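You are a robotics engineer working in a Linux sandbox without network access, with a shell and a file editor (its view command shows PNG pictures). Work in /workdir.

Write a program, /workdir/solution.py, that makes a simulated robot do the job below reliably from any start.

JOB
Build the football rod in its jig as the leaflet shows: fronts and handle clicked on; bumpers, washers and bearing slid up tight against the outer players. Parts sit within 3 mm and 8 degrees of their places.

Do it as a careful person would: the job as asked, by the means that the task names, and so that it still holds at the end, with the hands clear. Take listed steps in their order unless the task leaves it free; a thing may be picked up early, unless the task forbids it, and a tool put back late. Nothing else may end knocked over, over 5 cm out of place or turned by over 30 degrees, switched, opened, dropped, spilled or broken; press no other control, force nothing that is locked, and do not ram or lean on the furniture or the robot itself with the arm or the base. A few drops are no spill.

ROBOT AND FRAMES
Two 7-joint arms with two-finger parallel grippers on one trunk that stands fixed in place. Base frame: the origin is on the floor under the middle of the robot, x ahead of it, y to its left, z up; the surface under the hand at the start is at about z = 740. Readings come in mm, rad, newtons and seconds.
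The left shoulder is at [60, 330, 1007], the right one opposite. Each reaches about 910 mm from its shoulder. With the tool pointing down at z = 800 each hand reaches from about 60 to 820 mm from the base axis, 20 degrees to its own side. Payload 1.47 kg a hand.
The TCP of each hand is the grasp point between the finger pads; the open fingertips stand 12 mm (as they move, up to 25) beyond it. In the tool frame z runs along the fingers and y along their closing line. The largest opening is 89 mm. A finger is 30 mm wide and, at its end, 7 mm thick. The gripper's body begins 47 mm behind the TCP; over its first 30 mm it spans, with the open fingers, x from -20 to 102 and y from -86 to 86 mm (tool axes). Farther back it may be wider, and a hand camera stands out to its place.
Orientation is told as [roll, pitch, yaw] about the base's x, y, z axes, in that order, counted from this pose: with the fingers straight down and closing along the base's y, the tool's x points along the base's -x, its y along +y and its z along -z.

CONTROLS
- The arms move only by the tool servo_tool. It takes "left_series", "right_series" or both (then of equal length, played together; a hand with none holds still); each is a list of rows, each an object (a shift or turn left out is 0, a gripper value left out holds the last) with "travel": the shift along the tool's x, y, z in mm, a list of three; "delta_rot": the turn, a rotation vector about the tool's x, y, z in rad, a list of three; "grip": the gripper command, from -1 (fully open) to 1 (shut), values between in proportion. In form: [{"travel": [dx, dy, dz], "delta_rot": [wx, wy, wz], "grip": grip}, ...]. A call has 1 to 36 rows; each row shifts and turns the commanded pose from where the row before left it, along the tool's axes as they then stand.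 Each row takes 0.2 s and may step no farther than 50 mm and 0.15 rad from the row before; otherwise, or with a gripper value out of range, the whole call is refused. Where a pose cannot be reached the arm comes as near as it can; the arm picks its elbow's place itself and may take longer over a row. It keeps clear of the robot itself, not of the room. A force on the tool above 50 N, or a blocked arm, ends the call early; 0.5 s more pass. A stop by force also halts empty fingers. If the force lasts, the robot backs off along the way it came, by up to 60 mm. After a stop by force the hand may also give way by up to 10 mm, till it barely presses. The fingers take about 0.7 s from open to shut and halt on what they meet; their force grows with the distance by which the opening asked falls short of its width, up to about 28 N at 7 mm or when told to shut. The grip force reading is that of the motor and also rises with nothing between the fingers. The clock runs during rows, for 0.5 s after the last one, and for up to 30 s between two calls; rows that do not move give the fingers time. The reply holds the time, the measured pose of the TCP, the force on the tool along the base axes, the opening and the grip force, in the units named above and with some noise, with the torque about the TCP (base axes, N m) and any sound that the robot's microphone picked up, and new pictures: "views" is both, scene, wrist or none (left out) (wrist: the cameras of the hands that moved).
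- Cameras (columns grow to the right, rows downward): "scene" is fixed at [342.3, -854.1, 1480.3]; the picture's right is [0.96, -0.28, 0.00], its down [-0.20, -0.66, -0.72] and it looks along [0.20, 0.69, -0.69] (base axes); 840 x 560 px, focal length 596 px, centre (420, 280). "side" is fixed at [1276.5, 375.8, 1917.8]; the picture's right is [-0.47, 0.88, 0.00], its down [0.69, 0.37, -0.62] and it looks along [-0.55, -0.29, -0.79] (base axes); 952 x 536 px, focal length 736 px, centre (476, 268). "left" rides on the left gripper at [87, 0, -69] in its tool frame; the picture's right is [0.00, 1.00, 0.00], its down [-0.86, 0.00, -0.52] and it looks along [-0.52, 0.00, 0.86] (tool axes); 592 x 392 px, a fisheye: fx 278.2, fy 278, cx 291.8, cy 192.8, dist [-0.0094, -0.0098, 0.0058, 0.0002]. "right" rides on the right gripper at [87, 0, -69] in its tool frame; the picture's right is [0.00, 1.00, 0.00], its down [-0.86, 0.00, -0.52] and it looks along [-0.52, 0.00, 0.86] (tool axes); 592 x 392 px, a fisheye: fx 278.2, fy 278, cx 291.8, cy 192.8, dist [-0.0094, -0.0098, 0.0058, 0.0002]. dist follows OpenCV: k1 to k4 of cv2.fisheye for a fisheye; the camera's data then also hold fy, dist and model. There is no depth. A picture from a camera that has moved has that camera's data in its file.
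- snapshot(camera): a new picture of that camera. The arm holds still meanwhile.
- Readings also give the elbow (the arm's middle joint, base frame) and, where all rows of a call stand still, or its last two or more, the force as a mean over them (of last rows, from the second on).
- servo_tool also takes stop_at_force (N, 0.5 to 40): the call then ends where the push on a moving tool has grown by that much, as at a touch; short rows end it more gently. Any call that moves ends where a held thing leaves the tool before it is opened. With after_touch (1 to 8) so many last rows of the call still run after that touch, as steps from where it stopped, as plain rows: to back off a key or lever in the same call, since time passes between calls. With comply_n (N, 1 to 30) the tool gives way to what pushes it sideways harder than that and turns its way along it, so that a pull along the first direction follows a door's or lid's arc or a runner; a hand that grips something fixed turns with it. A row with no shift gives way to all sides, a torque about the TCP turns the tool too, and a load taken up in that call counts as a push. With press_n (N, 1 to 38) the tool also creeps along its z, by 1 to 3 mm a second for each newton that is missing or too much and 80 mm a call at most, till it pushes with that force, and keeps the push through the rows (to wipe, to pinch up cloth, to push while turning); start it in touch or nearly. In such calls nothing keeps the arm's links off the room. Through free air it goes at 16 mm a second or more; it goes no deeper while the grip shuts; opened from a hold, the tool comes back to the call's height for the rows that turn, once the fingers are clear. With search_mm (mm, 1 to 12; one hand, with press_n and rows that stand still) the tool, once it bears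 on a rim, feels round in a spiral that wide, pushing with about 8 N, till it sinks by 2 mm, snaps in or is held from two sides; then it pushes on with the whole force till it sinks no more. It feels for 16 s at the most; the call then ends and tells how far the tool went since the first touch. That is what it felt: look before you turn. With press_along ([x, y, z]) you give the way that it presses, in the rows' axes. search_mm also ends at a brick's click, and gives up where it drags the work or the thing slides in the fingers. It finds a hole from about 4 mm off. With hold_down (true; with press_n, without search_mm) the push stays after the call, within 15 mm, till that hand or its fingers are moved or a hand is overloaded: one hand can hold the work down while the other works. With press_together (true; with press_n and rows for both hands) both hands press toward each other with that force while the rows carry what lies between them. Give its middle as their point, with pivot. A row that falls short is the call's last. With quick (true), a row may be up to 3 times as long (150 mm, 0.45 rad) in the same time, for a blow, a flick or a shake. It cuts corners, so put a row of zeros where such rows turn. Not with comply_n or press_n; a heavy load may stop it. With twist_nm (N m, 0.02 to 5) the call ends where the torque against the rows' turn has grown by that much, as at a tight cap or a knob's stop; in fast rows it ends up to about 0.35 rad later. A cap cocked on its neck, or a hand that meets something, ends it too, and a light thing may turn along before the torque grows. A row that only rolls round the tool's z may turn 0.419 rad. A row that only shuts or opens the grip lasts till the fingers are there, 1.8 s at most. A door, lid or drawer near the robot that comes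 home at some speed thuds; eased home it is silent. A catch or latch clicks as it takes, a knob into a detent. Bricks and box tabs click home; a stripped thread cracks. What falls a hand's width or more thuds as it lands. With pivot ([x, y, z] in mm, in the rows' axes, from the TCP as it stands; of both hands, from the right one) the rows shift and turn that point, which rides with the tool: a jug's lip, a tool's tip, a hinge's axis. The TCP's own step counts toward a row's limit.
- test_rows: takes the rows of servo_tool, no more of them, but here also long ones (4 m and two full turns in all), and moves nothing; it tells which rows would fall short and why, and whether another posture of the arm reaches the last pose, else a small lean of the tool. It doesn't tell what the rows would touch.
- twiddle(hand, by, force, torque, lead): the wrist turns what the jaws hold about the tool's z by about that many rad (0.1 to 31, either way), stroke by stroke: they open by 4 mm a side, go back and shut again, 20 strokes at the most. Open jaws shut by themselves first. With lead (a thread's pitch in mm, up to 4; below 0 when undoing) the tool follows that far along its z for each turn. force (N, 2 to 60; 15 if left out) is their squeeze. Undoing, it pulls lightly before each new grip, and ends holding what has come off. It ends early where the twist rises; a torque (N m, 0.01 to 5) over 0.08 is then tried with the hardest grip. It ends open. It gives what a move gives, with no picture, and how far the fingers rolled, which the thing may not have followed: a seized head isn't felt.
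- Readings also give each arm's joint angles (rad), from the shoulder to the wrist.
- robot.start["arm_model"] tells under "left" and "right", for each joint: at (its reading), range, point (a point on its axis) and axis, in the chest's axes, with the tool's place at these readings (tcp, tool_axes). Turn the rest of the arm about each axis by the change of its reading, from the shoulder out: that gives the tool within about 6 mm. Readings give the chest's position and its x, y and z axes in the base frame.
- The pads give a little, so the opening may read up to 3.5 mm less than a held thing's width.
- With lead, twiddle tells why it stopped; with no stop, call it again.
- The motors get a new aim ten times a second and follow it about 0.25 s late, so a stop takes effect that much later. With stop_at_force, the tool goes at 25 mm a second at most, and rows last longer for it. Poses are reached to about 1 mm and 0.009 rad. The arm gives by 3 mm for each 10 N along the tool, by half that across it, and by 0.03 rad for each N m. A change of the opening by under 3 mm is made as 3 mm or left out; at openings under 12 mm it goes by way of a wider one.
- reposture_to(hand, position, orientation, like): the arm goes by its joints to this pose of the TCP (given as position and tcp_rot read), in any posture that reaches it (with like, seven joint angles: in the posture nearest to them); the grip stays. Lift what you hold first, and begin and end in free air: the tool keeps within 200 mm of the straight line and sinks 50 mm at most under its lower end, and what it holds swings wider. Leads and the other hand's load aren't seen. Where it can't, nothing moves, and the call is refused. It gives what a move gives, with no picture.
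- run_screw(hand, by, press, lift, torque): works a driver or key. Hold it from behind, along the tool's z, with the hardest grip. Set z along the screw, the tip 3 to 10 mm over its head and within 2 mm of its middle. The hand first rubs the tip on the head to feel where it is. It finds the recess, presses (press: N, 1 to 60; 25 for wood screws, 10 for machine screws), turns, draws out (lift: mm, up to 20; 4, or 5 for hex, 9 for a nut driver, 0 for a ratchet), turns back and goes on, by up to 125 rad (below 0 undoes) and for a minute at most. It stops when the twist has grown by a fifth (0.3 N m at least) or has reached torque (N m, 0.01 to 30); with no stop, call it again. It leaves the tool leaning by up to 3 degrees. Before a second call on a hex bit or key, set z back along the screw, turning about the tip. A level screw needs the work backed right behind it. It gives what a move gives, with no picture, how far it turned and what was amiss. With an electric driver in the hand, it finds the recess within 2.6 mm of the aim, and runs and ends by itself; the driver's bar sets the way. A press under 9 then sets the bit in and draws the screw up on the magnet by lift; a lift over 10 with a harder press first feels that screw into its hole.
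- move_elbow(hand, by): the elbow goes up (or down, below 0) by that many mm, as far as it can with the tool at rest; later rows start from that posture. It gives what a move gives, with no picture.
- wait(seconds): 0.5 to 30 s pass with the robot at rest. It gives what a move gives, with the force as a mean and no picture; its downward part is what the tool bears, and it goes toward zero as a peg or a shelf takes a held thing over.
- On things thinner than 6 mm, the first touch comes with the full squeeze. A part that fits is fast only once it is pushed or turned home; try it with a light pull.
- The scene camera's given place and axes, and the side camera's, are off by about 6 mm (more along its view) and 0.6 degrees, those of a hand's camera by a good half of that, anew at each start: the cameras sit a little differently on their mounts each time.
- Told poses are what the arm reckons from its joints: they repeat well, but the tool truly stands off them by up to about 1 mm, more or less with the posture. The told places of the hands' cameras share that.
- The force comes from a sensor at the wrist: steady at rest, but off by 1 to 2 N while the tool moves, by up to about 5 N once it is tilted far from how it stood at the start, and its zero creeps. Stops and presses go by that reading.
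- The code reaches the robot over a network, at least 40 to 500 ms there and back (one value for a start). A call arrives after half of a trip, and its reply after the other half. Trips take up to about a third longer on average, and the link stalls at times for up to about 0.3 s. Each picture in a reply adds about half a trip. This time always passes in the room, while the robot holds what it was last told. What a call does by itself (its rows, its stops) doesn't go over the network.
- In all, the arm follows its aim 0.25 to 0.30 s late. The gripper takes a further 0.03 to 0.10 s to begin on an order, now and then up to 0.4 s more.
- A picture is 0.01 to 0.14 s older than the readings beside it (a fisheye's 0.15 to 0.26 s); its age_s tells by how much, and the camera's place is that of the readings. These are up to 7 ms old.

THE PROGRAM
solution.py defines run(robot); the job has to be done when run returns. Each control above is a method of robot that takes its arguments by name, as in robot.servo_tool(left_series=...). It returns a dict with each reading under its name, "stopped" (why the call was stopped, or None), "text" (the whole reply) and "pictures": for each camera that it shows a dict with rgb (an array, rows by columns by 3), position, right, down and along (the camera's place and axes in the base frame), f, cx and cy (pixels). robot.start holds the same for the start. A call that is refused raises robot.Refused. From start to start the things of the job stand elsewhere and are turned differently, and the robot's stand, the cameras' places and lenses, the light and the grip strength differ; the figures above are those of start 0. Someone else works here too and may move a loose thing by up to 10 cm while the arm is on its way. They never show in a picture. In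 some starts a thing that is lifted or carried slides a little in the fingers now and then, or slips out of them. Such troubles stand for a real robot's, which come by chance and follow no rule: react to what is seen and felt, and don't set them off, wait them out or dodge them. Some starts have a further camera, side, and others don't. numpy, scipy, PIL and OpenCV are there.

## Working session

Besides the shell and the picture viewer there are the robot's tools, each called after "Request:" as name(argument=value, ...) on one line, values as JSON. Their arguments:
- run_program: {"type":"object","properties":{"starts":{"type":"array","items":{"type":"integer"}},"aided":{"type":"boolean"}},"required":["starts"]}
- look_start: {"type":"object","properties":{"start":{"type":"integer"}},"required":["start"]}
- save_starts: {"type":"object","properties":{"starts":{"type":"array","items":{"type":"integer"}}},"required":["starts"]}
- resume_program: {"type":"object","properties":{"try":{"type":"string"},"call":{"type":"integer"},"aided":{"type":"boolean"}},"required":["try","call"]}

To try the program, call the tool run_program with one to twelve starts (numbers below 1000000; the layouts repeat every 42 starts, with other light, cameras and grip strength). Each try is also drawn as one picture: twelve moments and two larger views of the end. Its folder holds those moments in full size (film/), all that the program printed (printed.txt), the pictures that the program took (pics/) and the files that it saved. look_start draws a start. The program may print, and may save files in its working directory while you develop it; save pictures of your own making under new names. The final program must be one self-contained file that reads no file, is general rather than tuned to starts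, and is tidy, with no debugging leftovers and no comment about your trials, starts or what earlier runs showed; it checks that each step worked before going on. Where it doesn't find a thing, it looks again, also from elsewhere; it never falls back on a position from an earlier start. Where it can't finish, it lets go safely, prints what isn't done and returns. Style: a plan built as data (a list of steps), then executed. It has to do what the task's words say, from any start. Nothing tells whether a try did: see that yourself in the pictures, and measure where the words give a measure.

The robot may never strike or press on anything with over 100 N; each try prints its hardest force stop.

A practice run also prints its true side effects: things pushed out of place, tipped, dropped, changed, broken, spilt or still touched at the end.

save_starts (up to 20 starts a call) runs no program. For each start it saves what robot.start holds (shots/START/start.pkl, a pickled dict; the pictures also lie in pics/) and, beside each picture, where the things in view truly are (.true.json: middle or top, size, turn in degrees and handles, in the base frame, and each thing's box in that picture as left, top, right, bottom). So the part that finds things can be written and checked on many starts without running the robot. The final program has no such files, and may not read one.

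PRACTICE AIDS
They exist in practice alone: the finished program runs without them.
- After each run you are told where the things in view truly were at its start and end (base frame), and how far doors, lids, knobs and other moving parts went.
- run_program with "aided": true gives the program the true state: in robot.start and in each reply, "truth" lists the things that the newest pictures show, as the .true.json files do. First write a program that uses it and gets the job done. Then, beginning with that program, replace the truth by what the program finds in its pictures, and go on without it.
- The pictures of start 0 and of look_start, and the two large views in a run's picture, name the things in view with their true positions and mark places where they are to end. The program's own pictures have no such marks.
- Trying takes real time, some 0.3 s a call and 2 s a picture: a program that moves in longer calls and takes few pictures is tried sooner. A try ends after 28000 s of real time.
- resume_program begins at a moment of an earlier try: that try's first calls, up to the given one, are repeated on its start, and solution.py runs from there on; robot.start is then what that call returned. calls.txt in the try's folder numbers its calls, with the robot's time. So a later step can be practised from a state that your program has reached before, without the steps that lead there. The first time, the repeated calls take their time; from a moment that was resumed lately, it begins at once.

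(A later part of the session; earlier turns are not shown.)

```bash
cd /workdir; cat src/40_bench.py; cat devlog.py mkdev.py
```

```text
# ---------------------------------------------------------------- what is known of the table

FLAT = (4, 4, 0.3, 0.003, 0.003, 0.06)
FREE = (8, 8, 8, 0.25, 0.25, 0.25)


class Thing:
    """A thing with its pose, which is None while unknown. It is loose until it is built in."""

    def __init__(self, kind):
        self.kind, self.pose, self.loose = kind, None, True


class Bench:
    """The things on the table and the two hands over it."""

    def __init__(self, robot):
        self.rig = Rig(robot)
        self.jig, self.rack, self.rest, self.leaflet, self.rod = (Thing(kind) for kind in (JIG, RACK, REST, LEAFLET, ROD))
        self.players = [Thing(kind) for kind in (BACK, FRONT) for _ in NESTS]
        self.fittings = [Thing(kind) for kind, _ in RACK_SEATS]
        self.parts = [*self.players, *self.fittings, self.rod]

    def hand(self, side):
        return self.rig.left if side > 0 else self.rig.right

    def loose(self, kind):
        return [thing for thing in self.parts if thing.kind is kind and thing.loose]

    def boxes(self, *without, among=None):
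        things = among or (*self.parts, self.jig, self.rack, self.rest, self.leaflet)
        return np.array([B for thing in things if thing.pose is not None and thing not in without
                         for B in thing.pose @ thing.kind.boxes]).reshape(-1, 4, 4)

    def room(self, *without):
        """The boxes that a hand must keep clear of."""
        return np.concatenate([[TABLE_BOX], self.boxes(*without)])

    def fit(self, thing, views, T, sigma, radii=(8, 5, 3, 2), frame=None):
        return fit_pose(views, thing.kind.solids, T, sigma, radii, self.boxes(thing), frame)

    def drift(self, view):
        """How the jig in this picture stands off its known pose: the error of the arm in this posture."""
        fit = self.fit(self.jig, [view], self.jig.pose, (1.5, 1.5, 0.5, 0, 0, 0.002), (5, 3, 2))
        return fit.pose @ inverse(self.jig.pose) if fit.agreement > 0.55 and fit.count > 50 else np.eye(4)

    def refit(self, thing, view):
        """Corrects the pose of a thing at rest from a close picture. False if it is not there."""
        fit = self.fit(thing, [view], thing.pose, FLAT, (14, 8, 5, 3, 2), pose(thing.pose[:3, 3]))
        if fit.agreement > 0.45:
            thing.pose = fit.pose
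        return fit.agreement > 0.45

    def taken(self, thing, T):
        """Whether another part is already known to lie at T."""
        return any(other is not thing and other.pose is not None and other.kind is thing.kind and distance(other.pose, T) < 12
                   for other in self.parts)


# ---------------------------------------------------------------- moving about

def at_height(T, height):
    return shifted(T, max(height - T[2, 3], 0) * Z)


def route(bench, hand, start, goal, width):
    """Up, across and down, at the lowest height at which the hand and its load are clear of all things."""
    body, room = hand.boxes(width), bench.room(hand.load)
    margin, lowest = (7, TABLE) if hand.load else (15, min(TABLE + 125, goal[2, 3] + distance(start, goal)))
    for height in np.arange(max(start[2, 3], goal[2, 3], lowest), TABLE + 400, 6):
        up, over = at_height(start, height), at_height(goal, height)
        if all(clearance(T @ body, room, margin) >= margin for T in [up, *hand.line(up, hand.yaw, over, 12)[0]]):
            return [T for T, beside in ((up, start), (over, goal)) if distance(T, beside) > 0.5] + [goal]
    raise Trouble("there is no free way for the hand")


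def park(bench, hand):
    goal = tool_pose((330, hand.side * 480, TABLE + 260), hand.side * np.pi / 2)
    if distance(hand.tool, goal) > 20:
        go(bench, hand, goal)


def go(bench, hand, goal, width=None):
    stopped = hand.move(*route(bench, hand, hand.aim, goal, width or hand.width), step=20 if hand.load else 45, width=width)
    if stopped or distance(hand.tool, goal) > 8:
        raise Trouble(f"the {hand.name} hand did not arrive ({stopped or 'out of reach'})")


def travel(bench, hand, goal, width=None):
    """Takes the hand to a pose, with the other one out of its way."""
    park(bench, bench.hand(-hand.side))
    go(bench, hand, goal, width)


def viewpoint(bench, hand, point, away, yaws, leans=(0, 0.3, 0.6)):
    """A free tool pose from which the camera sees the point from that far away, or None."""
    outward = np.cross(unit((point - hand.shoulder) * (1, 1, 0)), Z)
    for lean, yaw in product(leans, yaws):
        T = tool_pose(point, yaw, lean * outward) @ pose(away * np.array([0.34, 0, -0.94]) - CAMERA)
        if hand.reaches(T) and clearance(T @ gripper_boxes(OPEN), bench.room(), 15) >= 15:
            return T
    return None


def look_at(bench, point, away, yaws=(np.pi, 0, np.pi / 2, -np.pi / 2), leans=(0, 0.3, 0.6), hands=None):
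    """A picture of the point from the nearest hand that can take it."""
    for hand in hands or sorted(bench.rig.hands, key=lambda hand: np.linalg.norm(hand.tool[:3, 3] - point)):
        T = viewpoint(bench, hand, point, away, yaws, leans)
        if T is not None:
            travel(bench, hand, T, max(hand.width, 60))
            return hand.look()
    raise Trouble("no hand can look there")


# ---------------------------------------------------------------- finding things

def turns(count, T=np.eye(4), span=2 * np.pi):
    return [pose(turn=(0, 0, span * i / count)) @ T for i in range(count)]


def askew(most, step, height):
    return [flat_pose(0, 0, height, yaw) for yaw in np.arange(-most, most + step / 2, step)]


def stances(kind):
    """The ways a part can rest on the table, over the origin."""
    if kind in (BACK, FRONT):
        return turns(48, pose(TABLE * Z)) + turns(48, pose((TABLE + HALF) * Z, np.pi * X))
    lying = pose((TABLE + kind.radius) * Z)
    if kind is HANDLE:
        return turns(48, lying)
    return turns(12, lying, np.pi) + [pose((TABLE + kind.half_length) * Z, -np.pi / 2 * X)]


def find_jig(bench):
    """Finds the jig in the hands' pictures, from higher up if need be."""
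    views = [hand.view(bench.rig.reading["pictures"][hand.name]) for hand in bench.rig.hands]
    for y in (None, 0, 200, -200):
        if y is not None:
            views = [look_at(bench, np.array([520, y, TABLE]), 400, (0, np.pi / 2, -np.pi / 2))]
        for view in views:
            found = Scan(view, (570, 30), (140, 250), TABLE + RIM, 215).run(JIG.solids, askew(0.2, 0.025, TABLE))
            if found and found[0][0] > 0.65:
                bench.jig.pose = bench.fit(bench.jig, [view], found[0][1], (5, 5, 0, 0, 0, 0.03)).pose
                return
    raise Trouble("the jig is not to be seen")


def calibrate(bench, side):
    """Learns how a hand's camera sits on its mount from pictures of the jig."""
    hand, jig = bench.hand(side), bench.jig
    nest = apply(jig.pose, (0, side * NESTS[0], RIM))
    views = [look_at(bench, nest, 145, [side * yaw], [lean], [hand])
             for yaw, lean in ((0.3, 0), (np.pi / 2, 0), (np.pi, 0), (np.pi, 0.5))]
    start = max((bench.fit(jig, views[2:3], jig.pose @ pose((x, y, 0)), (6, 6, 3, 0, 0, 0.02), (14, 8, 5, 3))
                 for x, y in product((-7, 0, 7), repeat=2)), key=lambda fit: fit.agreement).pose
    start = shifted(start, (TABLE - start[2, 3]) * Z)
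    fit = Fit(views, JIG.solids, lambda x, view: inverse(view.told @ pose(x[4:7], x[7:])) @ start @ flat_pose(*x[:4]),
              (5, 5, 1, 0.02, 4, 4, 4, 0.01, 0.01, 0.01), (24, 14, 8, 5, 3, 2))
    if fit.agreement < 0.65:
        raise Trouble("the pictures of the jig do not agree")
    hand.mount, jig.pose = pose(fit.x[4:7], fit.x[7:]), start @ flat_pose(*fit.x[:4])


def find_rack_and_rod(bench):
    """Finds the rack with the fittings and the rod on its rest; the leaflet stands behind that."""
    jig = bench.jig.pose
    for side, away, y in ((-1, 300, -40), (1, 260, 0), (-1, 230, -90)):
        view = look_at(bench, apply(jig, (120, y, 24)), away, [0], hands=[bench.hand(side)])
        racks = Scan(view, apply(jig, (125, -45, 0)), (70, 140), TABLE + 24, 215).run(FULL_RACK, askew(0.21, 0.015, TABLE))
        rods = Scan(view, apply(jig, (205, -40, 0)), (70, 140), TABLE + 28, ROD_END).run(
            ROD_WITH_REST, askew(0.12, 0.008, TABLE + ROD_ON_REST))
        if racks[0][0] > 0.42 and rods[0][0] > 0.42:
            break
    else:
        raise Trouble("the rack and the rod are not to be seen")
    bench.rack.pose = fit_pose([view], FULL_RACK, racks[0][1], (4, 4, 0, 0, 0, 0.02), (5, 3, 2), bench.boxes()).pose
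    for thing, (_, seat) in zip(bench.fittings, RACK_SEATS):
        thing.pose = bench.rack.pose @ seat
    bench.rod.pose = fit_pose([view], ROD_WITH_REST, rods[0][1], (3, 0, 0, 0, 0, 0.01), (4, 3, 2)).pose
    bench.leaflet.pose = shifted(bench.rod.pose, -ROD_ON_REST * Z)
    find_sleeve(bench)
    bench.rest.pose = bench.leaflet.pose = shifted(bench.rod.pose, -ROD_ON_REST * Z)


def find_sleeve(bench):
    """Fixes the rod's place along its length by its black end."""
    rod = bench.rod
    sleeve = rod.pose @ pose((0, SLEEVE / 2 - ROD_END, 0))
    view = look_at(bench, sleeve[:3, 3], 220, (0, -np.pi / 2), hands=[bench.rig.right])
    found = Scan(view, sleeve[:3, 3], (30, 140), sleeve[2, 3], SLEEVE).run(SLEEVE_END, [shifted(sleeve, sleeve[:3, 3] * (-1, -1, 0))])
    for _, T in found[:4]:
        fit = fit_pose([view], SLEEVE_END, T, (3, 3, 0, 0, 0, 0.005), (5, 3, 2))
        along = apply(inverse(sleeve), fit.pose[:3, 3])
        if fit.agreement > 0.55 and abs(along[0]) < 8:
            rod.pose = rod.pose @ pose((0, along[1], 0))
            return
    raise Trouble("the rod's black end is not to be seen")


def spot_players(bench, view, middle, reach):
    """Notes where the halves that are not known yet lie in a picture, each right side up."""
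    for _ in range(2):
        scan = Scan(view, middle, reach, TABLE + 10, 60, bench.boxes(among=bench.players))
        for score, T in scan.run(BACK.solids, turns(48, pose(TABLE * Z)), "orange"):
            T = fit_pose([view], BACK.solids, T, FLAT, (5, 3, 2)).pose
            unknown = [thing for thing in bench.loose(FRONT if striped(view, T) else BACK) if thing.pose is None]
            if score > 0.4 and unknown and clearance(T @ BACK.boxes, bench.boxes(), 1) > -4:
                fit = bench.fit(unknown[0], [view], T, FLAT, (4, 3, 2))
                if fit.agreement > 0.5:
                    unknown[0].pose = fit.pose


def find_players(bench, kind, side):
    """Looks over one side of the table for the halves that lie there."""
    for x, y, yaw in ((520, 330, 0), (450, 280, np.pi), (640, 460, 0), (400, 480, np.pi)):
        if all(thing.pose is not None for thing in bench.loose(kind)):
            return
        view = look_at(bench, np.array([x, side * y, TABLE]), 340, [yaw, side * np.pi / 2], hands=[bench.hand(side)])
        spot_players(bench, view, (580, side * 340), (320, 280))


def examine(bench, thing, guess):
    """Looks closely from two sides at what may be the thing, in any pose near the guess. True if it is."""
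    point = guess[:3, 3]
    views = [look_at(bench, point, 170, yaws) for yaws in ((np.pi, 0, 0.8, -0.8), (np.pi / 2, -np.pi / 2, 2.4, -2.4))]
    starts = [guess]
    for rise, view in product((0, PLATE, 30, BED + 8), views):
        scan = Scan(view, point, (35, 35), TABLE + rise + 12, 60, bench.boxes(thing, among=bench.parts) if not rise else ())
        starts += [T for _, T in scan.run(thing.kind.solids, [shifted(T, rise * Z) for T in stances(thing.kind)])]
    fits = [bench.fit(thing, views, T, FREE, (12, 8, 5, 3, 2, 2)) for T in starts]
    best = max(fits, key=lambda fit: fit.agreement * (fit.count > 40 and not bench.taken(thing, fit.pose)))
    if best.agreement > 0.6 and not bench.taken(thing, best.pose):
        thing.pose = best.pose
    return thing.pose is not None


def search(bench, thing, near):
    """Looks for a part, first round the point and then over the whole table."""
    thing.pose = None
    places = sorted(product((330, 520, 720), (-480, -240, 0, 240, 480)), key=lambda place: np.linalg.norm(place - near[:2]))
    tried = []
    for x, y in (near[:2], *places):
        try:
            view = look_at(bench, np.array([x, y, TABLE]), 260)
        except Trouble:
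            continue
        scan = Scan(view, (x, y), (170, 170), TABLE + 12, 60, bench.boxes(among=bench.parts))
        for score, T in scan.run(thing.kind.solids, stances(thing.kind), "orange" if thing in bench.players else None)[:2]:
            if score > 0.4 and all(distance(T, other) > 20 for other in tried):
                tried.append(T)
                if examine(bench, thing, T):
                    return
    raise Trouble(f"a {thing.kind.name} is nowhere to be seen")


# ---- development logging
import sys as _sys, pickle as _pickle, traceback as _tb
_N=[0];_B=[None];_P=[0]
class _Count:
    def __init__(s,r): s.r=r;s.start=r.start;s.Refused=r.Refused
    def __getattr__(s,k):
        f=getattr(s.r,k)
        def g(**a):
            _N[0]+=1;r=f(**a);_P[0]+=len(r.get('pictures') or {});return r
        return g
_send=Rig.send
def _logsend(self,series,**o):
    r=_send(self,series,**o);R=self.reading
    snd=[l[:110] for l in R['text'].split('\n') if l.split(':')[0] not in ('time_s','chest position','chest axes') and not l.startswith(('left','right','truth'))]
    for h in series:
        y,l=yaw_and_lean(h.tool)
        print(f"    #{_N[0]} {R['time_s']:.0f}s {h.name[0]} n={len(series[h])} {'saf' if o else ''} p={R[h.name+'_position']} yaw={y:.2f} lean={l[:2].round(2)} w={h.width} g={h.grip_force} F={R[h.name+'_wrist_force']}",snd or '')
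    return r
Rig.send=_logsend
_look=Hand.look
def _loglook(self):
    v=_look(self);print(f"  look #{_N[0]} {self.name} by {_sys._getframe(1).f_code.co_name}/{_sys._getframe(2).f_code.co_name} w={self.width}")
    _VIEWS.append((_N[0],self.name,self.width,self.tool,self.mount,self.balance,[(t.kind.name,t.pose) for t in _things()],self.held if self.load else None));return v
_VIEWS=[]
Hand.look=_loglook
def _things(): b=_B[0];return [*b.parts,b.jig,b.rack,b.rest,b.leaflet]
def _truth(thing,T):
    ts=[t for t in _B[0].rig.reading.get('truth',[]) if t['name'].endswith(thing.kind.name)]
    if not ts: return ''
    c=apply(T,(0,0,7 if thing.kind in (BACK,FRONT) else 0));t=min(ts,key=lambda t:np.linalg.norm(c-t['centre']))
    return f"truth {t['centre']} yaw {t['yaw']} tilt {t['tilt']} err {(c-t['centre']).round(1)}"
_fit=Bench.fit
def _logfit(self,thing,views,T,sigma,*a,**k):
    f=_fit(self,thing,views,T,sigma,*a,**k);who=_sys._getframe(1);who=who.f_back if who.f_code.co_name[0]=='<' else who
    many=who.f_code.co_name in('calibrate','examine')
    if not many or f.agreement>.55 and who.f_code.co_name=='examine': print(f"  fit {thing.kind.name} in {who.f_code.co_name} a={f.agreement:.2f}/{f.count} d={f.x[:3].round(1)} {np.degrees(f.x[3:]).round(1)} at {f.pose[:3,3].round(1)}",_truth(thing,f.pose))
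    return f
Bench.fit=_logfit
def _wrap(name,show):
    f=globals()[name]
    def g(*a,**k):
        t=time.process_time();r=f(*a,**k);print(f"  {name}: {show(r,*a)} ({time.process_time()-t:.1f}s)");return r
    globals()[name]=g
_wrap('lower',lambda r,*a:f"high {r[0]:.1f}")
_wrap('find_hole',lambda r,*a:np.round(r,2))
_wrap('gap_of',lambda r,*a:round(r,1))
_wrap('plan_grasp',lambda r,*a:r and f"{r.hand.name} {r.thing.kind.name} {r.thing.pose[:2,3].round()} cost {r.cost:.2f} tool {r.grasp.tool[:3,3].round()} {yaw_and_lean(r.grasp.tool)[1].round(2)} yaw {yaw_and_lean(r.grasp.tool)[0]:.1f} open {r.opening}")
for _n in ('relay','rake','examine'): _wrap(_n,lambda r,*a:r)
_srun=Scan.run
def _logscan(self,*a):
    t=time.process_time();r=_srun(self,*a)
    if _sys._getframe(1).f_code.co_name!='examine': print(f"  scan in {_sys._getframe(1).f_code.co_name}",[(round(float(s),2),*T[:2,3].round().tolist()) for s,T in r[:5]],f"{time.process_time()-t:.1f}s")
    return r
Scan.run=_logscan
_STATES={}
def _state(b):
    return dict(things=[(None if t.pose is None else t.pose.tolist(),t.loose) for t in _things()],hands=[(h.mount.tolist(),h.balance.tolist(),h.aim.tolist(),float(h.yaw)) for h in b.rig.hands])
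def _dump():
    _pickle.dump(dict(states=_STATES,views=_VIEWS),open('dev.pkl','wb'))
_perform=perform
def perform(bench,step):
    _B[0]=bench;i=next(i for i,s in enumerate(_PLAN) if s is step)
    print(f"STEP {i} {step.name} after call {_N[0]} t={bench.rig.reading['time_s']:.0f} cpu={time.process_time():.0f}");_STATES[i]=(_N[0],_state(bench));_dump()
    if i>=_STOP: return False
    r=_perform(bench,step)
    if step.action is calibrate:
        h=bench.hand(*step.arguments);print('  mount',h.mount[:3,3].round(2),turn_of(h.mount).round(4),'jig',bench.jig.pose[:3,3].round(2),round(yaw_of(bench.jig.pose),4))
    return r
_PLAN=list(PLAN);_STOP=99;_RESUME=None
_Bench=Bench
def Bench(robot):
    if _RESUME:
        robot.start['arm_model']={'left':{'point':[[60,330,0]]},'right':{'point':[[60,-330,0]]}}
        robot.start['pictures']={k:{'rgb':np.full((8,8,3),99)} for k in('left','right')}
    b=_B[0]=_Bench(robot)
    if _RESUME:
        i,(_N[0],st)=_RESUME;del PLAN[:i]
        for t,(p,l) in zip(_things(),st['things']): t.pose,t.loose=None if p is None else np.array(p),l
        for h,(m,ba,a,y) in zip(b.rig.hands,st['hands']): h.mount,h.balance,h.aim,h.yaw=np.array(m),np.array(ba,np.float32),np.array(a),y
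    return b
_run=run
def run(robot):
    np.set_printoptions(suppress=True)
    try: _run(_Count(robot))
    except Exception: print(_tb.format_exc())
    _dump()
"""mkdev.py [stop=N] [resume=run:step] [extra=file]: builds a logging solution.py"""
import sys,glob,pickle
s=''.join(open(f).read() for f in sorted(glob.glob('/workdir/src/[0-9]*.py')))+open('/workdir/devlog.py').read()
for a in sys.argv[1:]:
    k,v=a.split('=')
    if k=='stop': s+=f'_STOP={v}\n'
    if k=='extra': s+=open(v).read()
    if k=='resume':
        r,i=v.split(':');d=glob.glob(f'/workdir/runs/{r}_*')[0];st=pickle.load(open(glob.glob(d+'/**/dev.pkl',recursive=True)[0],'rb'))['states'][int(i)]
        s+=f'_RESUME=({i},{st!r})\n';print('resume',d,'call',st[0])
open('/workdir/solution.py','w').write(s);compile(s,'s','exec')
```

```bash
cd /workdir; cat src/50_grasps.py; cat m22.py
```

```text
# ---------------------------------------------------------------- taking hold

HOVER = 45.0
Grasp = namedtuple("Grasp", "cost tool width")
Plan = namedtuple("Plan", "cost hand thing stance grasp opening")


def pad_pose(tip, yaw, lean, width):
    """The tool pose that puts the middle of the fingertips at tip when they are that far apart."""
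    return backed(tool_pose(tip, yaw, lean), tip_length(width))


@lru_cache(None)
def player_grasps(kind):
    """Holds across a half from its top, each where enough of the pads bears on its widest piece."""
    flanks = [(34.0, corners(np.r_[-7:6, 22:31], [0], np.arange(3, 12.0))), (26.0, corners(range(-27, -10), [0], range(4, 11))),
              (23.6, corners(range(45, 52), [0], range(2, 6) if kind is FRONT else range(9, 13))),
              (22.0, corners(range(-58, -48), [0], range(3, 12)))]
    grasps = []
    for at, yaw, lean in product(range(-64, 56, 2), (np.pi, 0), (0, -0.25, 0.25, -0.5, 0.5)):
        tip = (at, 0, 2 + 15 * abs(np.sin(lean)))
        for width, flank in flanks:
            x, _, z = apply(inverse(tool_pose(tip, yaw, lean * Y)), flank).T
            if np.any((np.abs(x) < 18) & (z < 2)):
                touch = flank[(np.abs(x) < 14.5) & (z < 0)]
                if len(touch) >= 25:
                    cost = 0.02 * abs(touch[:, 0].mean() - 2) + 15 / len(touch) + 2 * abs(lean) + 0.4 * (yaw == 0)
                    grasps.append(Grasp(cost, pad_pose(tip, yaw, lean * Y, width), width))
                break
    return grasps


@lru_cache(None)
def ring_grasps(kind):
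    """Holds across a round part with the camera toward its leading end (+y), the wrist leaning back from that end."""
    width, grasps = 2.0 * kind.radius, []
    best_deep = {BUMPER: 7, WASHER: 5.5, BEARING: 8, HANDLE: 9}[kind]
    best_ahead = {BUMPER: 6, WASHER: 3, BEARING: 0, HANDLE: 0}[kind]
    for lean, deep, ahead in product((0, -0.2, 0.2, 0.35, 0.5, 0.7, 0.9, 1.1, 1.3), (best_deep, 4, 2.5), (best_ahead, -6, 10)):
        tool = tool_pose((0, 0, 0), -np.pi / 2, lean * X) @ pose((-ahead, 0, deep - tip_length(width)))
        grasps.append(Grasp(abs(lean) + 0.15 * (best_deep - deep) + 0.04 * abs(ahead - best_ahead), tool, width))
    return grasps


def same_poses(thing):
    """The poses that a part, being round or not, can be said to have, each with the cost of a hold from its top."""
    if thing.kind in (BACK, FRONT):
        return [(0, thing.pose)]
    options = []
    for end in (1,) if thing.kind is HANDLE else (1, -1):
        axis = end * thing.pose[:3, 1]
        level = abs(axis[2]) < 0.8
        T = thing.pose.copy()
        T[:3, 0] = unit(np.cross(axis, Z if level else X))
        T[:3, 1], T[:3, 2] = axis, np.cross(T[:3, 0], axis)
        rolls = (0, -0.15, 0.15, -0.3, 0.3, -0.5, 0.5) if level else np.arange(16) * np.pi / 8
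        options += [(1.5 * abs(roll) * level, T @ pose(turn=roll * Y)) for roll in rolls]
    return options


def open_gap(T, width, room):
    """How much room the fingers have at T, on their way there and while they shut, at the best of two openings."""
    shut = clearance(T @ gripper_boxes(round(width)), room, 6)
    if shut < 0.5:
        return shut, width
    return max((min(shut, *(clearance(backed(T, by) @ gripper_boxes(round(opening)), room, 6) for by in (0, 20, HOVER))), opening)
               for opening in (width + 6, width + 14))


def plan_grasp(bench, thing, goal, hands):
    """The best hold that one of the hands can take on the thing where it lies and keep at the goal, or None."""
    grasps = player_grasps(thing.kind) if thing in bench.players else ring_grasps(thing.kind)
    room, best = bench.room(thing), None
    options = [(cost + grasp.cost, hand, stance, grasp) for grasp in grasps for hand in hands if hand.reaches(goal @ grasp.tool)
               for cost, stance in same_poses(thing) if (stance @ grasp.tool)[2, 2] < -0.6]
    for cost, hand, stance, grasp in sorted(options, key=lambda option: option[0]):
        if best and cost >= best.cost:
            break
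        pick = stance @ grasp.tool
        if hand.reaches(pick) and hand.reaches(backed(pick, HOVER), SPAN + 6):
            gap, opening = open_gap(pick, grasp.width, room)
            if gap >= 0.5:
                gap = min(gap, clearance(goal @ grasp.tool @ gripper_boxes(round(grasp.width + 6)), room, 6))
            cost += 0.25 * max(2 - gap, 0) + 0.2 * (opening < grasp.width + 10) + 0.0005 * hand.stretch(pick)
            if gap >= 0.5 and (not best or cost < best.cost):
                best = Plan(cost, hand, thing, stance, grasp, opening)
    return best


def resting(thing, x, y, yaw):
    """The thing's pose when it is set down level on the table at that place, the way up that it is."""
    if thing.kind in (BACK, FRONT):
        return flat_pose(x, y, TABLE, yaw)
    if abs(thing.pose[2, 1]) < 0.8:
        return flat_pose(x, y, TABLE + thing.kind.radius, yaw)
    return flat_pose(x, y, TABLE + thing.kind.half_length, yaw) @ pose(turn=-np.pi / 2 * X)


def free_spots(bench, thing):
    """Poses on the bare table in front of the jig, where both hands reach."""
    others, (x, y) = bench.boxes(thing), bench.jig.pose[:2, 3]
    for aside, back, yaw in product((0, 60, -60, 130, -130, 220, -220), (175, 240), (np.pi / 2, 0, -np.pi / 2, np.pi)):
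        T = resting(thing, x - back, y / 2 + aside, yaw)
        if clearance(T @ thing.kind.boxes, others, 40) >= 40:
            yield T


def take(bench, plan):
    """Grips a thing as planned, after a last look at it from just above."""
    hand, thing, grasp = plan.hand, plan.thing, plan.grasp
    travel(bench, hand, backed(plan.stance @ grasp.tool, HOVER), plan.opening)
    before = thing.pose = plan.stance
    if not bench.refit(thing, hand.look()):
        search(bench, thing, before[:3, 3])
    if distance(before, thing.pose) > 5 or angle_between(before, thing.pose) > 0.12:
        raise Trouble(f"the {thing.kind.name} is not where it was")
    pick = thing.pose @ grasp.tool
    hand.settle(backed(pick, 24))
    hand.move(backed(hand.aim, -24), step=8, stop_at_force=5)
    if (pick[:3, 3] - hand.tool[:3, 3]) @ pick[:3, 2] > 2:
        hand.move(backed(hand.aim, HOVER))
        raise Trouble(f"the fingers met something beside the {thing.kind.name}")
    width = hand.grip(grasp.width - 3 if thing.kind is BUMPER else 0)
    if not grasp.width - 5 < width < grasp.width + 2.5:
        let_go(hand)
        raise Trouble(f"the fingers shut on {width:.0f} mm, not on the {thing.kind.name}")
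    hand.load, hand.held = thing, inverse(hand.tool) @ thing.pose
    hand.held[1, 3] = 0


def let_go(hand, rise=HOVER):
    hand.load = None
    hand.grip(min(max(hand.width, 16) + 9, OPEN))
    hand.move(backed(hand.aim, rise), step=20)


def lose_check(bench, hand, stopped):
    """Raises if the load has left the fingers, after looking for where it went."""
    thing = hand.load
    if "left the tool" in (stopped or "") or hand.width < 10:
        hand.load = None
        search(bench, thing, thing.pose[:3, 3])
        raise Trouble(f"the {thing.kind.name} slipped out of the fingers")


def way_out(bench, hand):
    """Tool poses that bring the load from under whatever is over it, to where it can be lifted."""
    room, body = bench.room(hand.load), hand.boxes(hand.width)
    start = shifted(hand.aim, 4 * Z)

    def clear(T, offsets, margin):
        return all(clearance(shifted(T, offset) @ body, room, margin + 1) > margin for offset in offsets)

    upward = np.outer((14, 24, 34, 50), Z)
    if clear(start, upward, -1):
        return []
    for length, angle in product(range(20, 200, 15), np.arange(16) * np.pi / 8):
        end = shifted(start, length * heading(angle))
        if hand.reaches(end) and clear(end, upward, 8) and clear(start, np.outer(range(10, length, 10), heading(angle)), 1):
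            return [start, end]
    return []


def carry(bench, hand, goal):
    """Carries the load, low over the things, till it is at the goal pose."""
    path = way_out(bench, hand)
    path += route(bench, hand, path[-1] if path else hand.aim, goal @ inverse(hand.held), hand.width)
    stopped = hand.move(*path, step=18)
    lose_check(bench, hand, stopped)
    if stopped:
        raise Trouble(f"the {hand.load.kind.name} could not be carried on ({stopped})")


def look_at_load(bench, hand):
    """Takes a picture and finds in it how the load sits in the fingers, where it may have slid or turned."""
    view, thing, tool = hand.look(), hand.load, hand.tool
    expected, pads = tool @ hand.held, backed(tool, -18)
    best = bench.fit(thing, [view], expected, (1.5, 0.3, 0.25, 0.003, 0.008, 0.01), (8, 5, 3, 2), pads)
    slides = [(0, 0, 0)] if best.agreement > 0.7 else product((-7, 0, 7), (-6, 0, 6), (-0.3, 0, 0.3))
    fits = [bench.fit(thing, [view], pads @ pose((x, 0, z), turn * Y) @ inverse(pads) @ expected,
                      (4, 0.3, 4, 0.01, 0.12, 0.02), (12, 8, 5, 3, 2), pads) for x, z, turn in slides]
    slid = max(fits, key=lambda fit: fit.agreement)
    if slid.agreement > best.agreement + 0.08:
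        best = slid
    lose_check(bench, hand, "left the tool" if best.agreement < 0.3 and hand.grip_force < 1.5 else None)
    if best.agreement < 0.4:
        raise Trouble(f"it is not clear how the {thing.kind.name} is held")
    thing.pose, hand.held = best.pose, inverse(tool) @ best.pose
    return view


def lower(hand, goal, above, beyond=1.5):
    """Lowers the load from that far above onto the goal till it touches. Returns how much too high it ends."""
    target = goal @ inverse(hand.held)
    hand.settle(shifted(target, above * Z), 0.35)
    stopped = hand.move(shifted(hand.aim, -(above + beyond) * Z), step=2.5, stop_at_force=4)
    return hand.tool[2, 3] - target[2, 3], stopped


def set_down(bench, hand, goal):
    carry(bench, hand, shifted(goal, 14 * Z))
    lose_check(bench, hand, lower(hand, goal, 12, 6)[1])
    let_go(hand)


def fetch(bench, things, goal, hands):
    """Takes the handiest of the things in a hold that suits the goal, and returns the hand.

    Where there is no such hold, a thing is first brought to a better place."""
    for _ in range(4):
        if all(thing.pose is None for thing in things):
            search(bench, things[0], goal[:3, 3])
        known = [thing for thing in things if thing.pose is not None]
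        known = [thing for thing in known if clearance(thing.pose @ thing.kind.boxes, goal @ thing.kind.boxes) < 5] or known
        plans = [plan for plan in (plan_grasp(bench, thing, goal, hands) for thing in known) if plan]
        if plans:
            plan = min(plans, key=lambda plan: plan.cost)
            take(bench, plan)
            return plan.hand
        if not any(relay(bench, thing) for thing in known) and not any(rake(bench, thing) for thing in known):
            break
    raise Trouble(f"no {things[0].kind.name} can be taken hold of")


def relay(bench, thing):
    """Moves a thing to the free table in front of the jig. False if no hand can take it."""
    for spot in list(free_spots(bench, thing))[:4]:
        plan = plan_grasp(bench, thing, spot, bench.rig.hands)
        if plan:
            take(bench, plan)
            set_down(bench, plan.hand, spot)
            return True
    return False


def rake(bench, thing):
    """Pushes a thing that is out of reach or hemmed in over the table with shut fingers. False if there is no way."""
    room, body = bench.room(thing), thing.pose @ thing.kind.boxes
    middle = box_corners(body).mean(0) * (1, 1, 0) + (TABLE + 3) * Z
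    hand = min(bench.rig.hands, key=lambda hand: np.linalg.norm(middle - hand.shoulder))
    home = np.arctan2(*(hand.shoulder - middle)[1::-1])
    for turn, lean in product(sorted(np.arange(-7, 9) * np.pi / 8, key=abs), (0, 0.3, 0.6)):
        way = heading(home + turn)
        if any(clearance(pose(d * way + Z) @ body, room, 1) < 0 for d in (10, 35, 60, 85)):
            continue
        for behind in range(20, 90, 4):
            start = pad_pose(middle - behind * way + 4 * lean * Z, home + turn + hand.side * np.pi / 2, lean * np.cross(Z, heading(home)), 0)
            if clearance(start @ gripper_boxes(0), body, 7) >= 7:
                break
        end = shifted(start, 85 * way)
        if all(hand.reaches(T) and clearance(T @ gripper_boxes(0), room, 3) > 1 for T in (backed(start, HOVER), start, end)):
            travel(bench, hand, backed(start, HOVER), 0.1)
            if not hand.move(start, step=8, stop_at_force=4):
                hand.move(end, step=8, stop_at_force=8)
            hand.move(shifted(hand.aim, HOVER * Z - 8 * way))
            search(bench, thing, middle + 70 * way)
            return True
    return False
# offline: planner on the true layouts
from dv2 import *
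import time,sys
JJ=pickle.load(open('tmp/jigs.pkl','rb'))
class R: pass
def bench_of(i):
    r=R();r.start=pickle.load(open(f'shots/{i}/start.pkl','rb'));b=Bench(r);T=truth(i)
    def tt(n): return sorted([t for t in T if t['name'].endswith(n)],key=lambda t:-t['centre'][1])
    b.jig.pose=JJ[i].copy();b.jig.pose[0,3]=531 if JJ[i][0,3]<555 else 581
    for k,ts in ((BACK,tt('back')),(FRONT,tt('front'))):
        for th,t in zip(b.loose(k),ts): th.pose=flat_pose(*t['centre'][:2],740,np.radians(t['yaw']+90))
    t=tt('football rod')[0];b.rod.pose=flat_pose(*t['centre'],np.radians(t['yaw']+180));b.rest.pose=b.leaflet.pose=shifted(b.rod.pose,-32*Z)
    t=tt('bearing')[0];b.rack.pose=flat_pose(*t['centre'][:2],740,np.radians(t['yaw']+180))@pose((0,30,0))
    for th,(_,s) in zip(b.fittings,RACK_SEATS): th.pose=b.rack.pose@s
    return b
def d(p): return f"{p.hand.name[0]}{p.cost:.1f}(s{p.grasp.tool[0,3]:.0f} l{np.linalg.norm(yaw_and_lean(p.stance@p.grasp.tool)[1]):.1f}/{np.linalg.norm(yaw_and_lean(p.grasp.tool)[1]):.1f})"
if __name__=='__main__':
  for i in range(20):
    b=bench_of(i);s=f'{i}:';t=time.time()
    def do(kind,goal,hands,seat=None):
        ps=[p for p in (plan_grasp(b,th,goal,hands) for th in b.loose(kind)) if p]
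        if ps: p=min(ps,key=lambda p:p.cost);o=d(p)
        else:
            ps=[p for th in b.loose(kind) for spot in list(free_spots(b,th))[:4] for p in [plan_grasp(b,th,spot,b.rig.hands)] if p]
            if not ps: th=b.loose(kind)[0];th.loose=False;th.pose=goal;return ' NONE'
            p=ps[0];o='RELAY'+d(p)
        p.thing.loose=False;p.thing.pose=goal if seat is None else seat;return ' '+o
    for y in NESTS: s+=do(BACK,b.jig.pose@pose((0,y,BED)),b.rig.hands)
    G=b.jig.pose@ROD_IN_JIG
    try: s+=f" rod{np.linalg.norm(yaw_and_lean(rod_holds(b,G)[b.rig.left])[1]):.1f}"
    except Trouble: s+=' NOROD'
    b.rod.pose=G
    for y in NESTS[::-1]: s+=do(FRONT,b.jig.pose@pose((0,y,56)),b.rig.hands)
    s+=' |'
    for k,sd in ((BUMPER,1),(BUMPER,-1),(WASHER,1),(WASHER,-1),(BEARING,-1),(HANDLE,-1)): s+=do(k,on_rod(G,sd,370+k.half_length+12),[b.hand(sd)],on_rod(G,sd,seat_of(k,sd))).replace('s0 ','').replace('s-0 ','').replace('l0.0/0.0','')
    print(s.replace(' l0.0/0.0','').replace('()',''),f'{time.time()-t:.0f}s')
```

```bash
cd /workdir; cat src/60_steps.py src/70_plan.py
```

```text
# ---------------------------------------------------------------- pushing

class Push:
    """Drives a hand along a straight line against resistance, though the arm bends aside under load."""

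    def __init__(self, hand, way, line=None):
        self.hand, self.way, self.zero = hand, way, hand.force
        self.line = hand.tool if line is None else line
        self.stopped = None

    @property
    def gone(self):
        return (self.hand.tool[:3, 3] - self.line[:3, 3]) @ self.way

    @property
    def force(self):
        return (self.zero - self.hand.force) @ self.way

    def step(self, by, **options):
        hand = self.hand
        aside = 0.6 * (self.line[:3, 3] - hand.tool[:3, 3]) + 0.2 * (hand.force - self.zero)
        aim = pose(turn=0.6 * turn_of(self.line @ inverse(hand.tool))) @ hand.aim
        aim[:3, 3] = hand.aim[:3, 3] + aside + (by - aside @ self.way) * self.way
        self.stopped = hand.move(aim, step=max(2.0, abs(by) / 7), **options)

    def advance(self, length, most):
        """Goes on till it has gone that far, pushes with that force, or something snaps in or slips."""
        by, self.hand.rig.snapped = 3.0, False
        for _ in range(60):
            before, left = self.gone, length - self.gone
            if left < 0.5 or self.force > most or self.hand.rig.snapped or "left the tool" in (self.stopped or ""):
                return
            by = min(by, left + 0.5, 1 + (most - self.force) / 4 if by <= 3 else by)
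            self.step(by, **({"stop_at_force": 6} if by > 4 else {}))
            by = float(np.clip(2.5 * (self.gone - before), 3, 45))

    def ease_off(self):
        for _ in range(8):
            if self.force > 1.5:
                self.step(-min(0.4 * self.force + 0.5, 8))


# ---------------------------------------------------------------- the players

NUDGES = [(0, 0), (0, 0), (1.2, 0), (-1.2, 0), (0, 1.2), (0, -1.2), (2.2, 0), (-2.2, 0)]


def lay_half(bench, kind, goal, above, seated):
    """Lays a half on the goal from that far above it; it is to go down to within seated. Returns the hand and the half."""
    hand = fetch(bench, bench.loose(kind), goal, bench.rig.hands)
    thing = hand.load
    for nudge in NUDGES:
        carry(bench, hand, shifted(goal, 17 * Z))
        drift = bench.drift(look_at_load(bench, hand))
        high, stopped = lower(hand, drift @ goal @ pose((*nudge, 0)), above)
        lose_check(bench, hand, stopped)
        if high < seated:
            let_go(hand, 35)
            check_half(bench, hand, thing, goal)
            return hand, thing
    raise Trouble(f"the {kind.name} does not go down into its place")


def check_half(bench, hand, thing, goal):
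    view = hand.look()
    goal_here = bench.drift(view) @ goal
    fit = bench.fit(thing, [view], goal_here, (2, 2, 1.5, 0.03, 0.03, 0.03))
    ends = [(-55, 0, 7), (55, 0, 7), (GROOVE, TORSO, 7)]
    off = np.abs(apply(fit.pose, ends) - apply(goal_here, ends)).max(0)
    if fit.agreement < 0.5 or np.any(off > (2.2, 2.2, 4)):
        search(bench, thing, goal[:3, 3])
        raise Trouble(f"the {thing.kind.name} does not lie in its place")
    thing.pose = goal


def seat_back(bench, nest):
    _, back = lay_half(bench, BACK, bench.jig.pose @ pose((0, nest, BED)), 12, 3.5)
    back.loose = False


def click_front(bench, nest):
    goal = bench.jig.pose @ pose((0, nest, BED + HALF))
    hand, front = lay_half(bench, FRONT, goal, 8, 2.4)
    yaw, lean = yaw_and_lean(hand.tool)
    tops = [pad_pose(apply(goal, (10, 0, HALF + 1)), yaw, share * lean, 0) for share in (0, 0.5, 1)]
    top = next((T for T in tops if hand.reaches(T)), tops[-1])
    hand.move(shifted(top, 20 * Z), width=0)
    hand.settle(shifted(top, 7 * Z), 0.8)
    push = Push(hand, -Z)
    push.step(11, stop_at_force=4)
    push.advance(14, 45)
    clicked = bench.rig.snapped
    push.ease_off()
    hand.move(shifted(hand.aim, 35 * Z), width=50)
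    check_half(bench, hand, front, goal)
    if not clicked:
        raise Trouble("the front did not click")
    front.loose = False


# ---------------------------------------------------------------- the rod

def rod_holds(bench, goal):
    """For both hands, tool poses in the rod's frame, each with a hole in front of its camera."""
    rod, room = bench.rod, bench.room(bench.rod)
    for lean in (0.3, 0.4, 0.2, 0.5, 0.1, 0, 0.6):
        holds = {hand: tool_pose((0, hole + 60 * hand.side, 0), hand.side * np.pi / 2, -lean * Y) @ pose((0, 0, -15))
                 for hand, hole in zip(bench.rig.hands, HOLES[1:])}
        if all(hand.reaches(T @ hold) and clearance(T @ hold @ gripper_boxes(28), room, 3) > 0.5
               for hand, hold in holds.items() for T in (rod.pose, goal)):
            return holds
    raise Trouble("the hands cannot take hold of the rod")


def sight_rod(bench, hand, T, sigma):
    """Looks at the rod, expected at T, before a hand. Returns the view, the middle of its hole and that hole's roll."""
    view, y = hand.look(), HOLES[1 if hand.side > 0 else 2]
    frame = hand.tool
    frame[:3, 3] = apply(T, (0, y, 0))
    fit = bench.fit(bench.rod, [view], T, sigma, (12, 8, 5, 3, 2) if sigma[1] > 1 else (6, 3, 2), frame)
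    score, shift, roll = find_hole(view, fit.pose, y)
    if fit.agreement < 0.35 or score < 0.38:
        raise Trouble("a hole of the rod is not where it should be")
    return view, apply(fit.pose, (0, y + shift, 0)), roll


def take_rod(bench, goal):
    rig, rod = bench.rig, bench.rod
    holds = rod_holds(bench, goal)
    for hand, hold in holds.items():
        go(bench, hand, backed(rod.pose @ hold, 40), 36)
    try:
        left, right = (sight_rod(bench, hand, rod.pose, (0, 4, 0.5, 0, 0.002, 0.01))[1] for hand in rig.hands)
    except Trouble:
        find_rack_and_rod(bench)
        raise
    along = unit(left - right)
    across = unit(np.cross(along, Z))
    rod.pose = pose((left + right) / 2 - along * np.mean(HOLES[1:]))
    rod.pose[:3, :3] = np.c_[across, along, np.cross(across, along)]
    rig.settle({hand: backed(rod.pose @ hold, 24) for hand, hold in holds.items()}, 0.8)
    if rig.move({hand: [backed(hand.aim, -24)] for hand in holds}, 8, stop_at_force=5):
        rig.move({hand: [backed(hand.aim, HOVER)] for hand in holds})
        raise Trouble("the fingers met something beside the rod")
    rig.grip(rig.hands, 0)
    for hand in rig.hands:
        hand.load, hand.held = rod, inverse(hand.tool) @ rod.pose @ pose(turn=(0, 0, 0))
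    move_rod(bench, [])


def move_rod(bench, poses, step=18, **options):
    """Moves the rod through the poses with both hands, and raises if one of them has lost it."""
    rig = bench.rig
    stopped = rig.move({hand: [T @ inverse(hand.held) for T in poses] for hand in rig.hands}, step, **options)
    if "left the tool" in (stopped or "") or any(not 11 < hand.width < 19 for hand in rig.hands):
        raise Trouble("the rod is not in both hands")
    return stopped


def lay_rod(bench):
    rig, rod, goal = bench.rig, bench.rod, bench.jig.pose @ ROD_IN_JIG
    take_rod(bench, goal)
    move_rod(bench, [at_height(rod.pose, goal[2, 3] + 30), shifted(goal, 30 * Z)])
    for nudge in NUDGES:
        move_rod(bench, [shifted(goal, 16 * Z)])
        sights = [sight_rod(bench, hand, hand.tool @ hand.held, (0, 0.3, 1.5, 0, 0.005, 0.005)) for hand in rig.hands]
        roll = np.mean([sight[2] for sight in sights])
        misses = np.array([apply(bench.drift(view) @ goal, (0, y, 0)) - hole for (view, hole, _), y in zip(sights, HOLES[1:])])
        misses[:, 1] = misses[:, 1].mean()
        for hand, miss in zip(rig.hands, misses):
            hand.held = inverse(shifted(hand.tool, miss)) @ goal @ pose(turn=roll * (abs(roll) > 0.06) * Y)
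        targets = {hand: goal @ pose((*nudge, 0)) @ inverse(hand.held) for hand in rig.hands}
        rig.settle({hand: shifted(T, 13 * Z) for hand, T in targets.items()}, 0.5)
        rig.move({hand: [shifted(hand.aim, -15 * Z)] for hand in rig.hands}, 2.5, stop_at_force=5)
        move_rod(bench, [])
        if all(hand.tool[2, 3] - T[2, 3] < 3 for hand, T in targets.items()):
            break
    else:
        raise Trouble("the rod does not go down over the pins")
    for hand in rig.hands:
        hand.load = None
    rig.grip(rig.hands, 30)
    rig.move({hand: [backed(hand.aim, 40)] for hand in rig.hands}, 20)
    rod.pose, rod.loose = goal, False
    for hand, y in zip(rig.hands, HOLES[1:]):
        view, hole, _ = sight_rod(bench, hand, goal, (0, 1, 2, 0, 0.005, 0.005))
        if np.any(np.abs(apply(bench.drift(view) @ goal, (0, y, 0)) - hole) > (3, 3, 5)):
            raise Trouble("the rod does not lie over the pins")


# ---------------------------------------------------------------- the fittings

PROBES = [(0, 0), (0, 0), (0, 1.8), (0, -1.8), (1.8, 0), (-1.8, 0), (0, 3.4), (0, -3.4)]


def on_rod(rod, side, out):
    """The pose of a fitting that far out along one end of the rod, its leading end toward the players."""
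    return rod @ pose((0, side * out, 0), (0, 0, np.pi * (side > 0)))


def out_of(rod, side, T):
    return side * apply(inverse(rod), T[:3, 3])[1]


def seat_of(kind, side):
    """How far out from the rod's middle a fitting belongs."""
    if kind is HANDLE:
        return ROD_END - 6.5
    stack = (BUMPER, WASHER, BEARING)
    inner = sum(2 * other.half_length for other in stack[:stack.index(kind)])
    return side * HOLES[0 if side > 0 else 2] + TORSO + inner + kind.half_length


def start_on_rod(bench, hand):
    """Gets the load over the rod's end. Returns the push that does it and how far out that began."""
    thing, side, rod = hand.load, hand.side, bench.rod
    entry = ROD_END + thing.kind.half_length
    for x, z in PROBES:
        carry(bench, hand, on_rod(rod.pose, side, entry + 12))
        view = look_at_load(bench, hand)
        fit = bench.fit(rod, [view], rod.pose, (2, 2, 0.5, 0, 0, 0.003), (10, 6, 3, 2), on_rod(rod.pose, side, ROD_END))
        seen = fit.pose if fit.agreement > 0.45 else rod.pose
        start = on_rod(seen, side, entry + 4) @ pose((x, 0, z)) @ inverse(hand.held)
        hand.settle(start)
        push = Push(hand, -side * rod.pose[:3, 1], start)
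        push.step(13, stop_at_force=4)
        lose_check(bench, hand, push.stopped)
        if push.gone > 8:
            return push, entry + 4
        hand.move(shifted(hand.aim, -(push.gone + 8) * push.way), step=8)
    raise Trouble(f"the {thing.kind.name} does not go over the rod's end")


def slide_home(push, kind, length):
    """Slides a fitting that far and then up tight, or till it snaps in."""
    push.advance(length - 4, 40)
    if not push.hand.rig.snapped and push.gone > length - 6:
        push.advance(length + 4, 45 if kind is HANDLE else push.force + 5)


def thread(bench, kind, side):
    """Puts a fitting on one end of the rod and slides it as far as the hand can go. Returns it and whether it snapped."""
    hand, rod = bench.hand(side), bench.rod
    fetch(bench, bench.loose(kind), on_rod(rod.pose, side, ROD_END + kind.half_length + 12), [hand])
    thing = hand.load
    push, out = start_on_rod(bench, hand)
    length, room = out - seat_of(kind, side), bench.room(thing, rod)
    opened, palm = gripper_boxes(round(hand.width + 9)), gripper_boxes(round(hand.width))[6:]
    free = next((d - 5 for d in np.arange(14, length, 2) if clearance(shifted(push.line, d * push.way) @ opened, room, 1) < 0
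                 or clearance(shifted(push.line, d * push.way) @ palm, bench.boxes(among=[rod]), 3) < 2), None)
    if free is None:
        slide_home(push, kind, length)
    else:
        push.advance(free, 40)
    snapped = bench.rig.snapped
    push.ease_off()
    thing.pose = on_rod(rod.pose, side, out - push.gone)
    let_go(hand)
    return thing, snapped


def shove(bench, thing, side):
    """Pushes a fitting along the rod to its place from behind, with the fingers astride the rod. True if it snapped."""
    hand, rod, kind = bench.hand(side), bench.rod, thing.kind
    out, width = out_of(rod.pose, side, thing.pose), 12.5 if kind is HANDLE else 21
    start = on_rod(rod.pose, side, out + kind.half_length + 19) @ pad_pose((0, 0, -7), -np.pi / 2, (0, 0, 0), width)
    travel(bench, hand, backed(start, HOVER), width)
    hand.settle(backed(start, 20))
    if hand.move(backed(hand.aim, -20), step=6, stop_at_force=2.5):
        hand.move(backed(hand.aim, HOVER))
        raise Trouble("the fingers did not get astride the rod")
    push = Push(hand, -side * rod.pose[:3, 1], start)
    slide_home(push, kind, out + 4 - seat_of(kind, side))
    snapped = bench.rig.snapped
    push.ease_off()
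    thing.pose = on_rod(rod.pose, side, min(out, out + 4 - push.gone))
    hand.move(shifted(hand.aim, -3 * push.way), shifted(hand.aim, HOVER * Z - 3 * push.way), step=20)
    return snapped


def gap_of(bench, thing, side):
    """Looks from above at a fitting on the rod and returns how far it is from its place."""
    rod, kind = bench.rod, thing.kind
    view = look_at(bench, thing.pose[:3, 3], 150, hands=[bench.hand(side)])
    seen = bench.drift(view) @ rod.pose
    out, seat = out_of(rod.pose, side, thing.pose), seat_of(kind, side)
    for starts in ((out, out + 3), np.arange(seat, ROD_END + kind.half_length, 4)):
        fit = max((bench.fit(thing, [view], on_rod(seen, side, start), (1, 2, 0.5, 0.02, 0, 0.02), (6, 3, 2)) for start in starts),
                  key=lambda fit: fit.agreement * (fit.count > 20))
        if fit.agreement > 0.6:
            thing.pose = on_rod(rod.pose, side, out_of(seen, side, fit.pose))
            return out_of(seen, side, fit.pose) - seat
    thing.loose = True
    search(bench, thing, thing.pose[:3, 3])
    raise Trouble(f"the {kind.name} is not on the rod")


def threaded(bench, kind, side):
    """The fitting of that kind that is on that end of the rod, or None."""
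    return next((thing for thing in bench.fittings
                 if thing.kind is kind and not thing.loose and out_of(bench.rod.pose, side, thing.pose) > 0), None)


def fit_ring(bench, kind, side):
    thing = threaded(bench, kind, side) or thread(bench, kind, side)[0]
    thing.loose = False
    for _ in range(3):
        if gap_of(bench, thing, side) < 1.5:
            return
        shove(bench, thing, side)
    raise Trouble(f"the {kind.name} does not go up tight")


def click_handle(bench):
    handle, snapped = threaded(bench, HANDLE, -1), False
    if not handle:
        handle, snapped = thread(bench, HANDLE, -1)
        handle.loose = False
    gap_of(bench, handle, -1)
    if not snapped and not shove(bench, handle, -1):
        raise Trouble("the handle did not click")


# ---------------------------------------------------------------- the plan

LEFT, RIGHT = 1, -1
ATTEMPTS = 8
Step = namedtuple("Step", "name action arguments")
PLAN = [
    Step("find the jig", find_jig, ()),
    Step("learn the left camera", calibrate, (LEFT,)),
    Step("learn the right camera", calibrate, (RIGHT,)),
    Step("find the rack and the rod", find_rack_and_rod, ()),
    Step("find the backs", find_players, (BACK, RIGHT)),
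    Step("find the fronts", find_players, (FRONT, LEFT)),
    Step("lay the left back in its nest", seat_back, (NESTS[0],)),
    Step("lay the middle back in its nest", seat_back, (NESTS[1],)),
    Step("lay the right back in its nest", seat_back, (NESTS[2],)),
    Step("lay the rod over the pins", lay_rod, ()),
    Step("click the right front on", click_front, (NESTS[2],)),
    Step("click the middle front on", click_front, (NESTS[1],)),
    Step("click the left front on", click_front, (NESTS[0],)),
    Step("slide the left bumper on", fit_ring, (BUMPER, LEFT)),
    Step("slide the right bumper on", fit_ring, (BUMPER, RIGHT)),
    Step("slide the left washer on", fit_ring, (WASHER, LEFT)),
    Step("slide the right washer on", fit_ring, (WASHER, RIGHT)),
    Step("slide the bearing on", fit_ring, (BEARING, RIGHT)),
    Step("click the handle on", click_handle, ()),
    Step("see that the right side is still tight", fit_ring, (BEARING, RIGHT)),
    Step("see that the left side is still tight", fit_ring, (WASHER, LEFT)),
]


def empty_hands(bench):
    """Lowers whatever the hands hold till it touches, and lets go."""
    rig = bench.rig
    holding = [hand for hand in rig.hands if hand.load]
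    if holding:
        rig.move({hand: [shifted(hand.aim, -120 * Z)] for hand in holding}, 5, stop_at_force=4)
    for hand in holding:
        let_go(hand)


def perform(bench, step):
    """Does a step, trying again from what is then seen if it goes wrong. False if it stays undone."""
    for _ in range(ATTEMPTS):
        try:
            step.action(bench, *step.arguments)
            return True
        except Trouble as trouble:
            print(f"{step.name}: {trouble}")
            empty_hands(bench)
    return False


def run(robot):
    bench = Bench(robot)
    undone = list(PLAN)
    while undone and perform(bench, undone[0]):
        undone.pop(0)
    for hand in bench.rig.hands:
        park(bench, hand)
    print("Not done: " + "; ".join(step.name for step in undone) if undone else "The football rod is built.")
```

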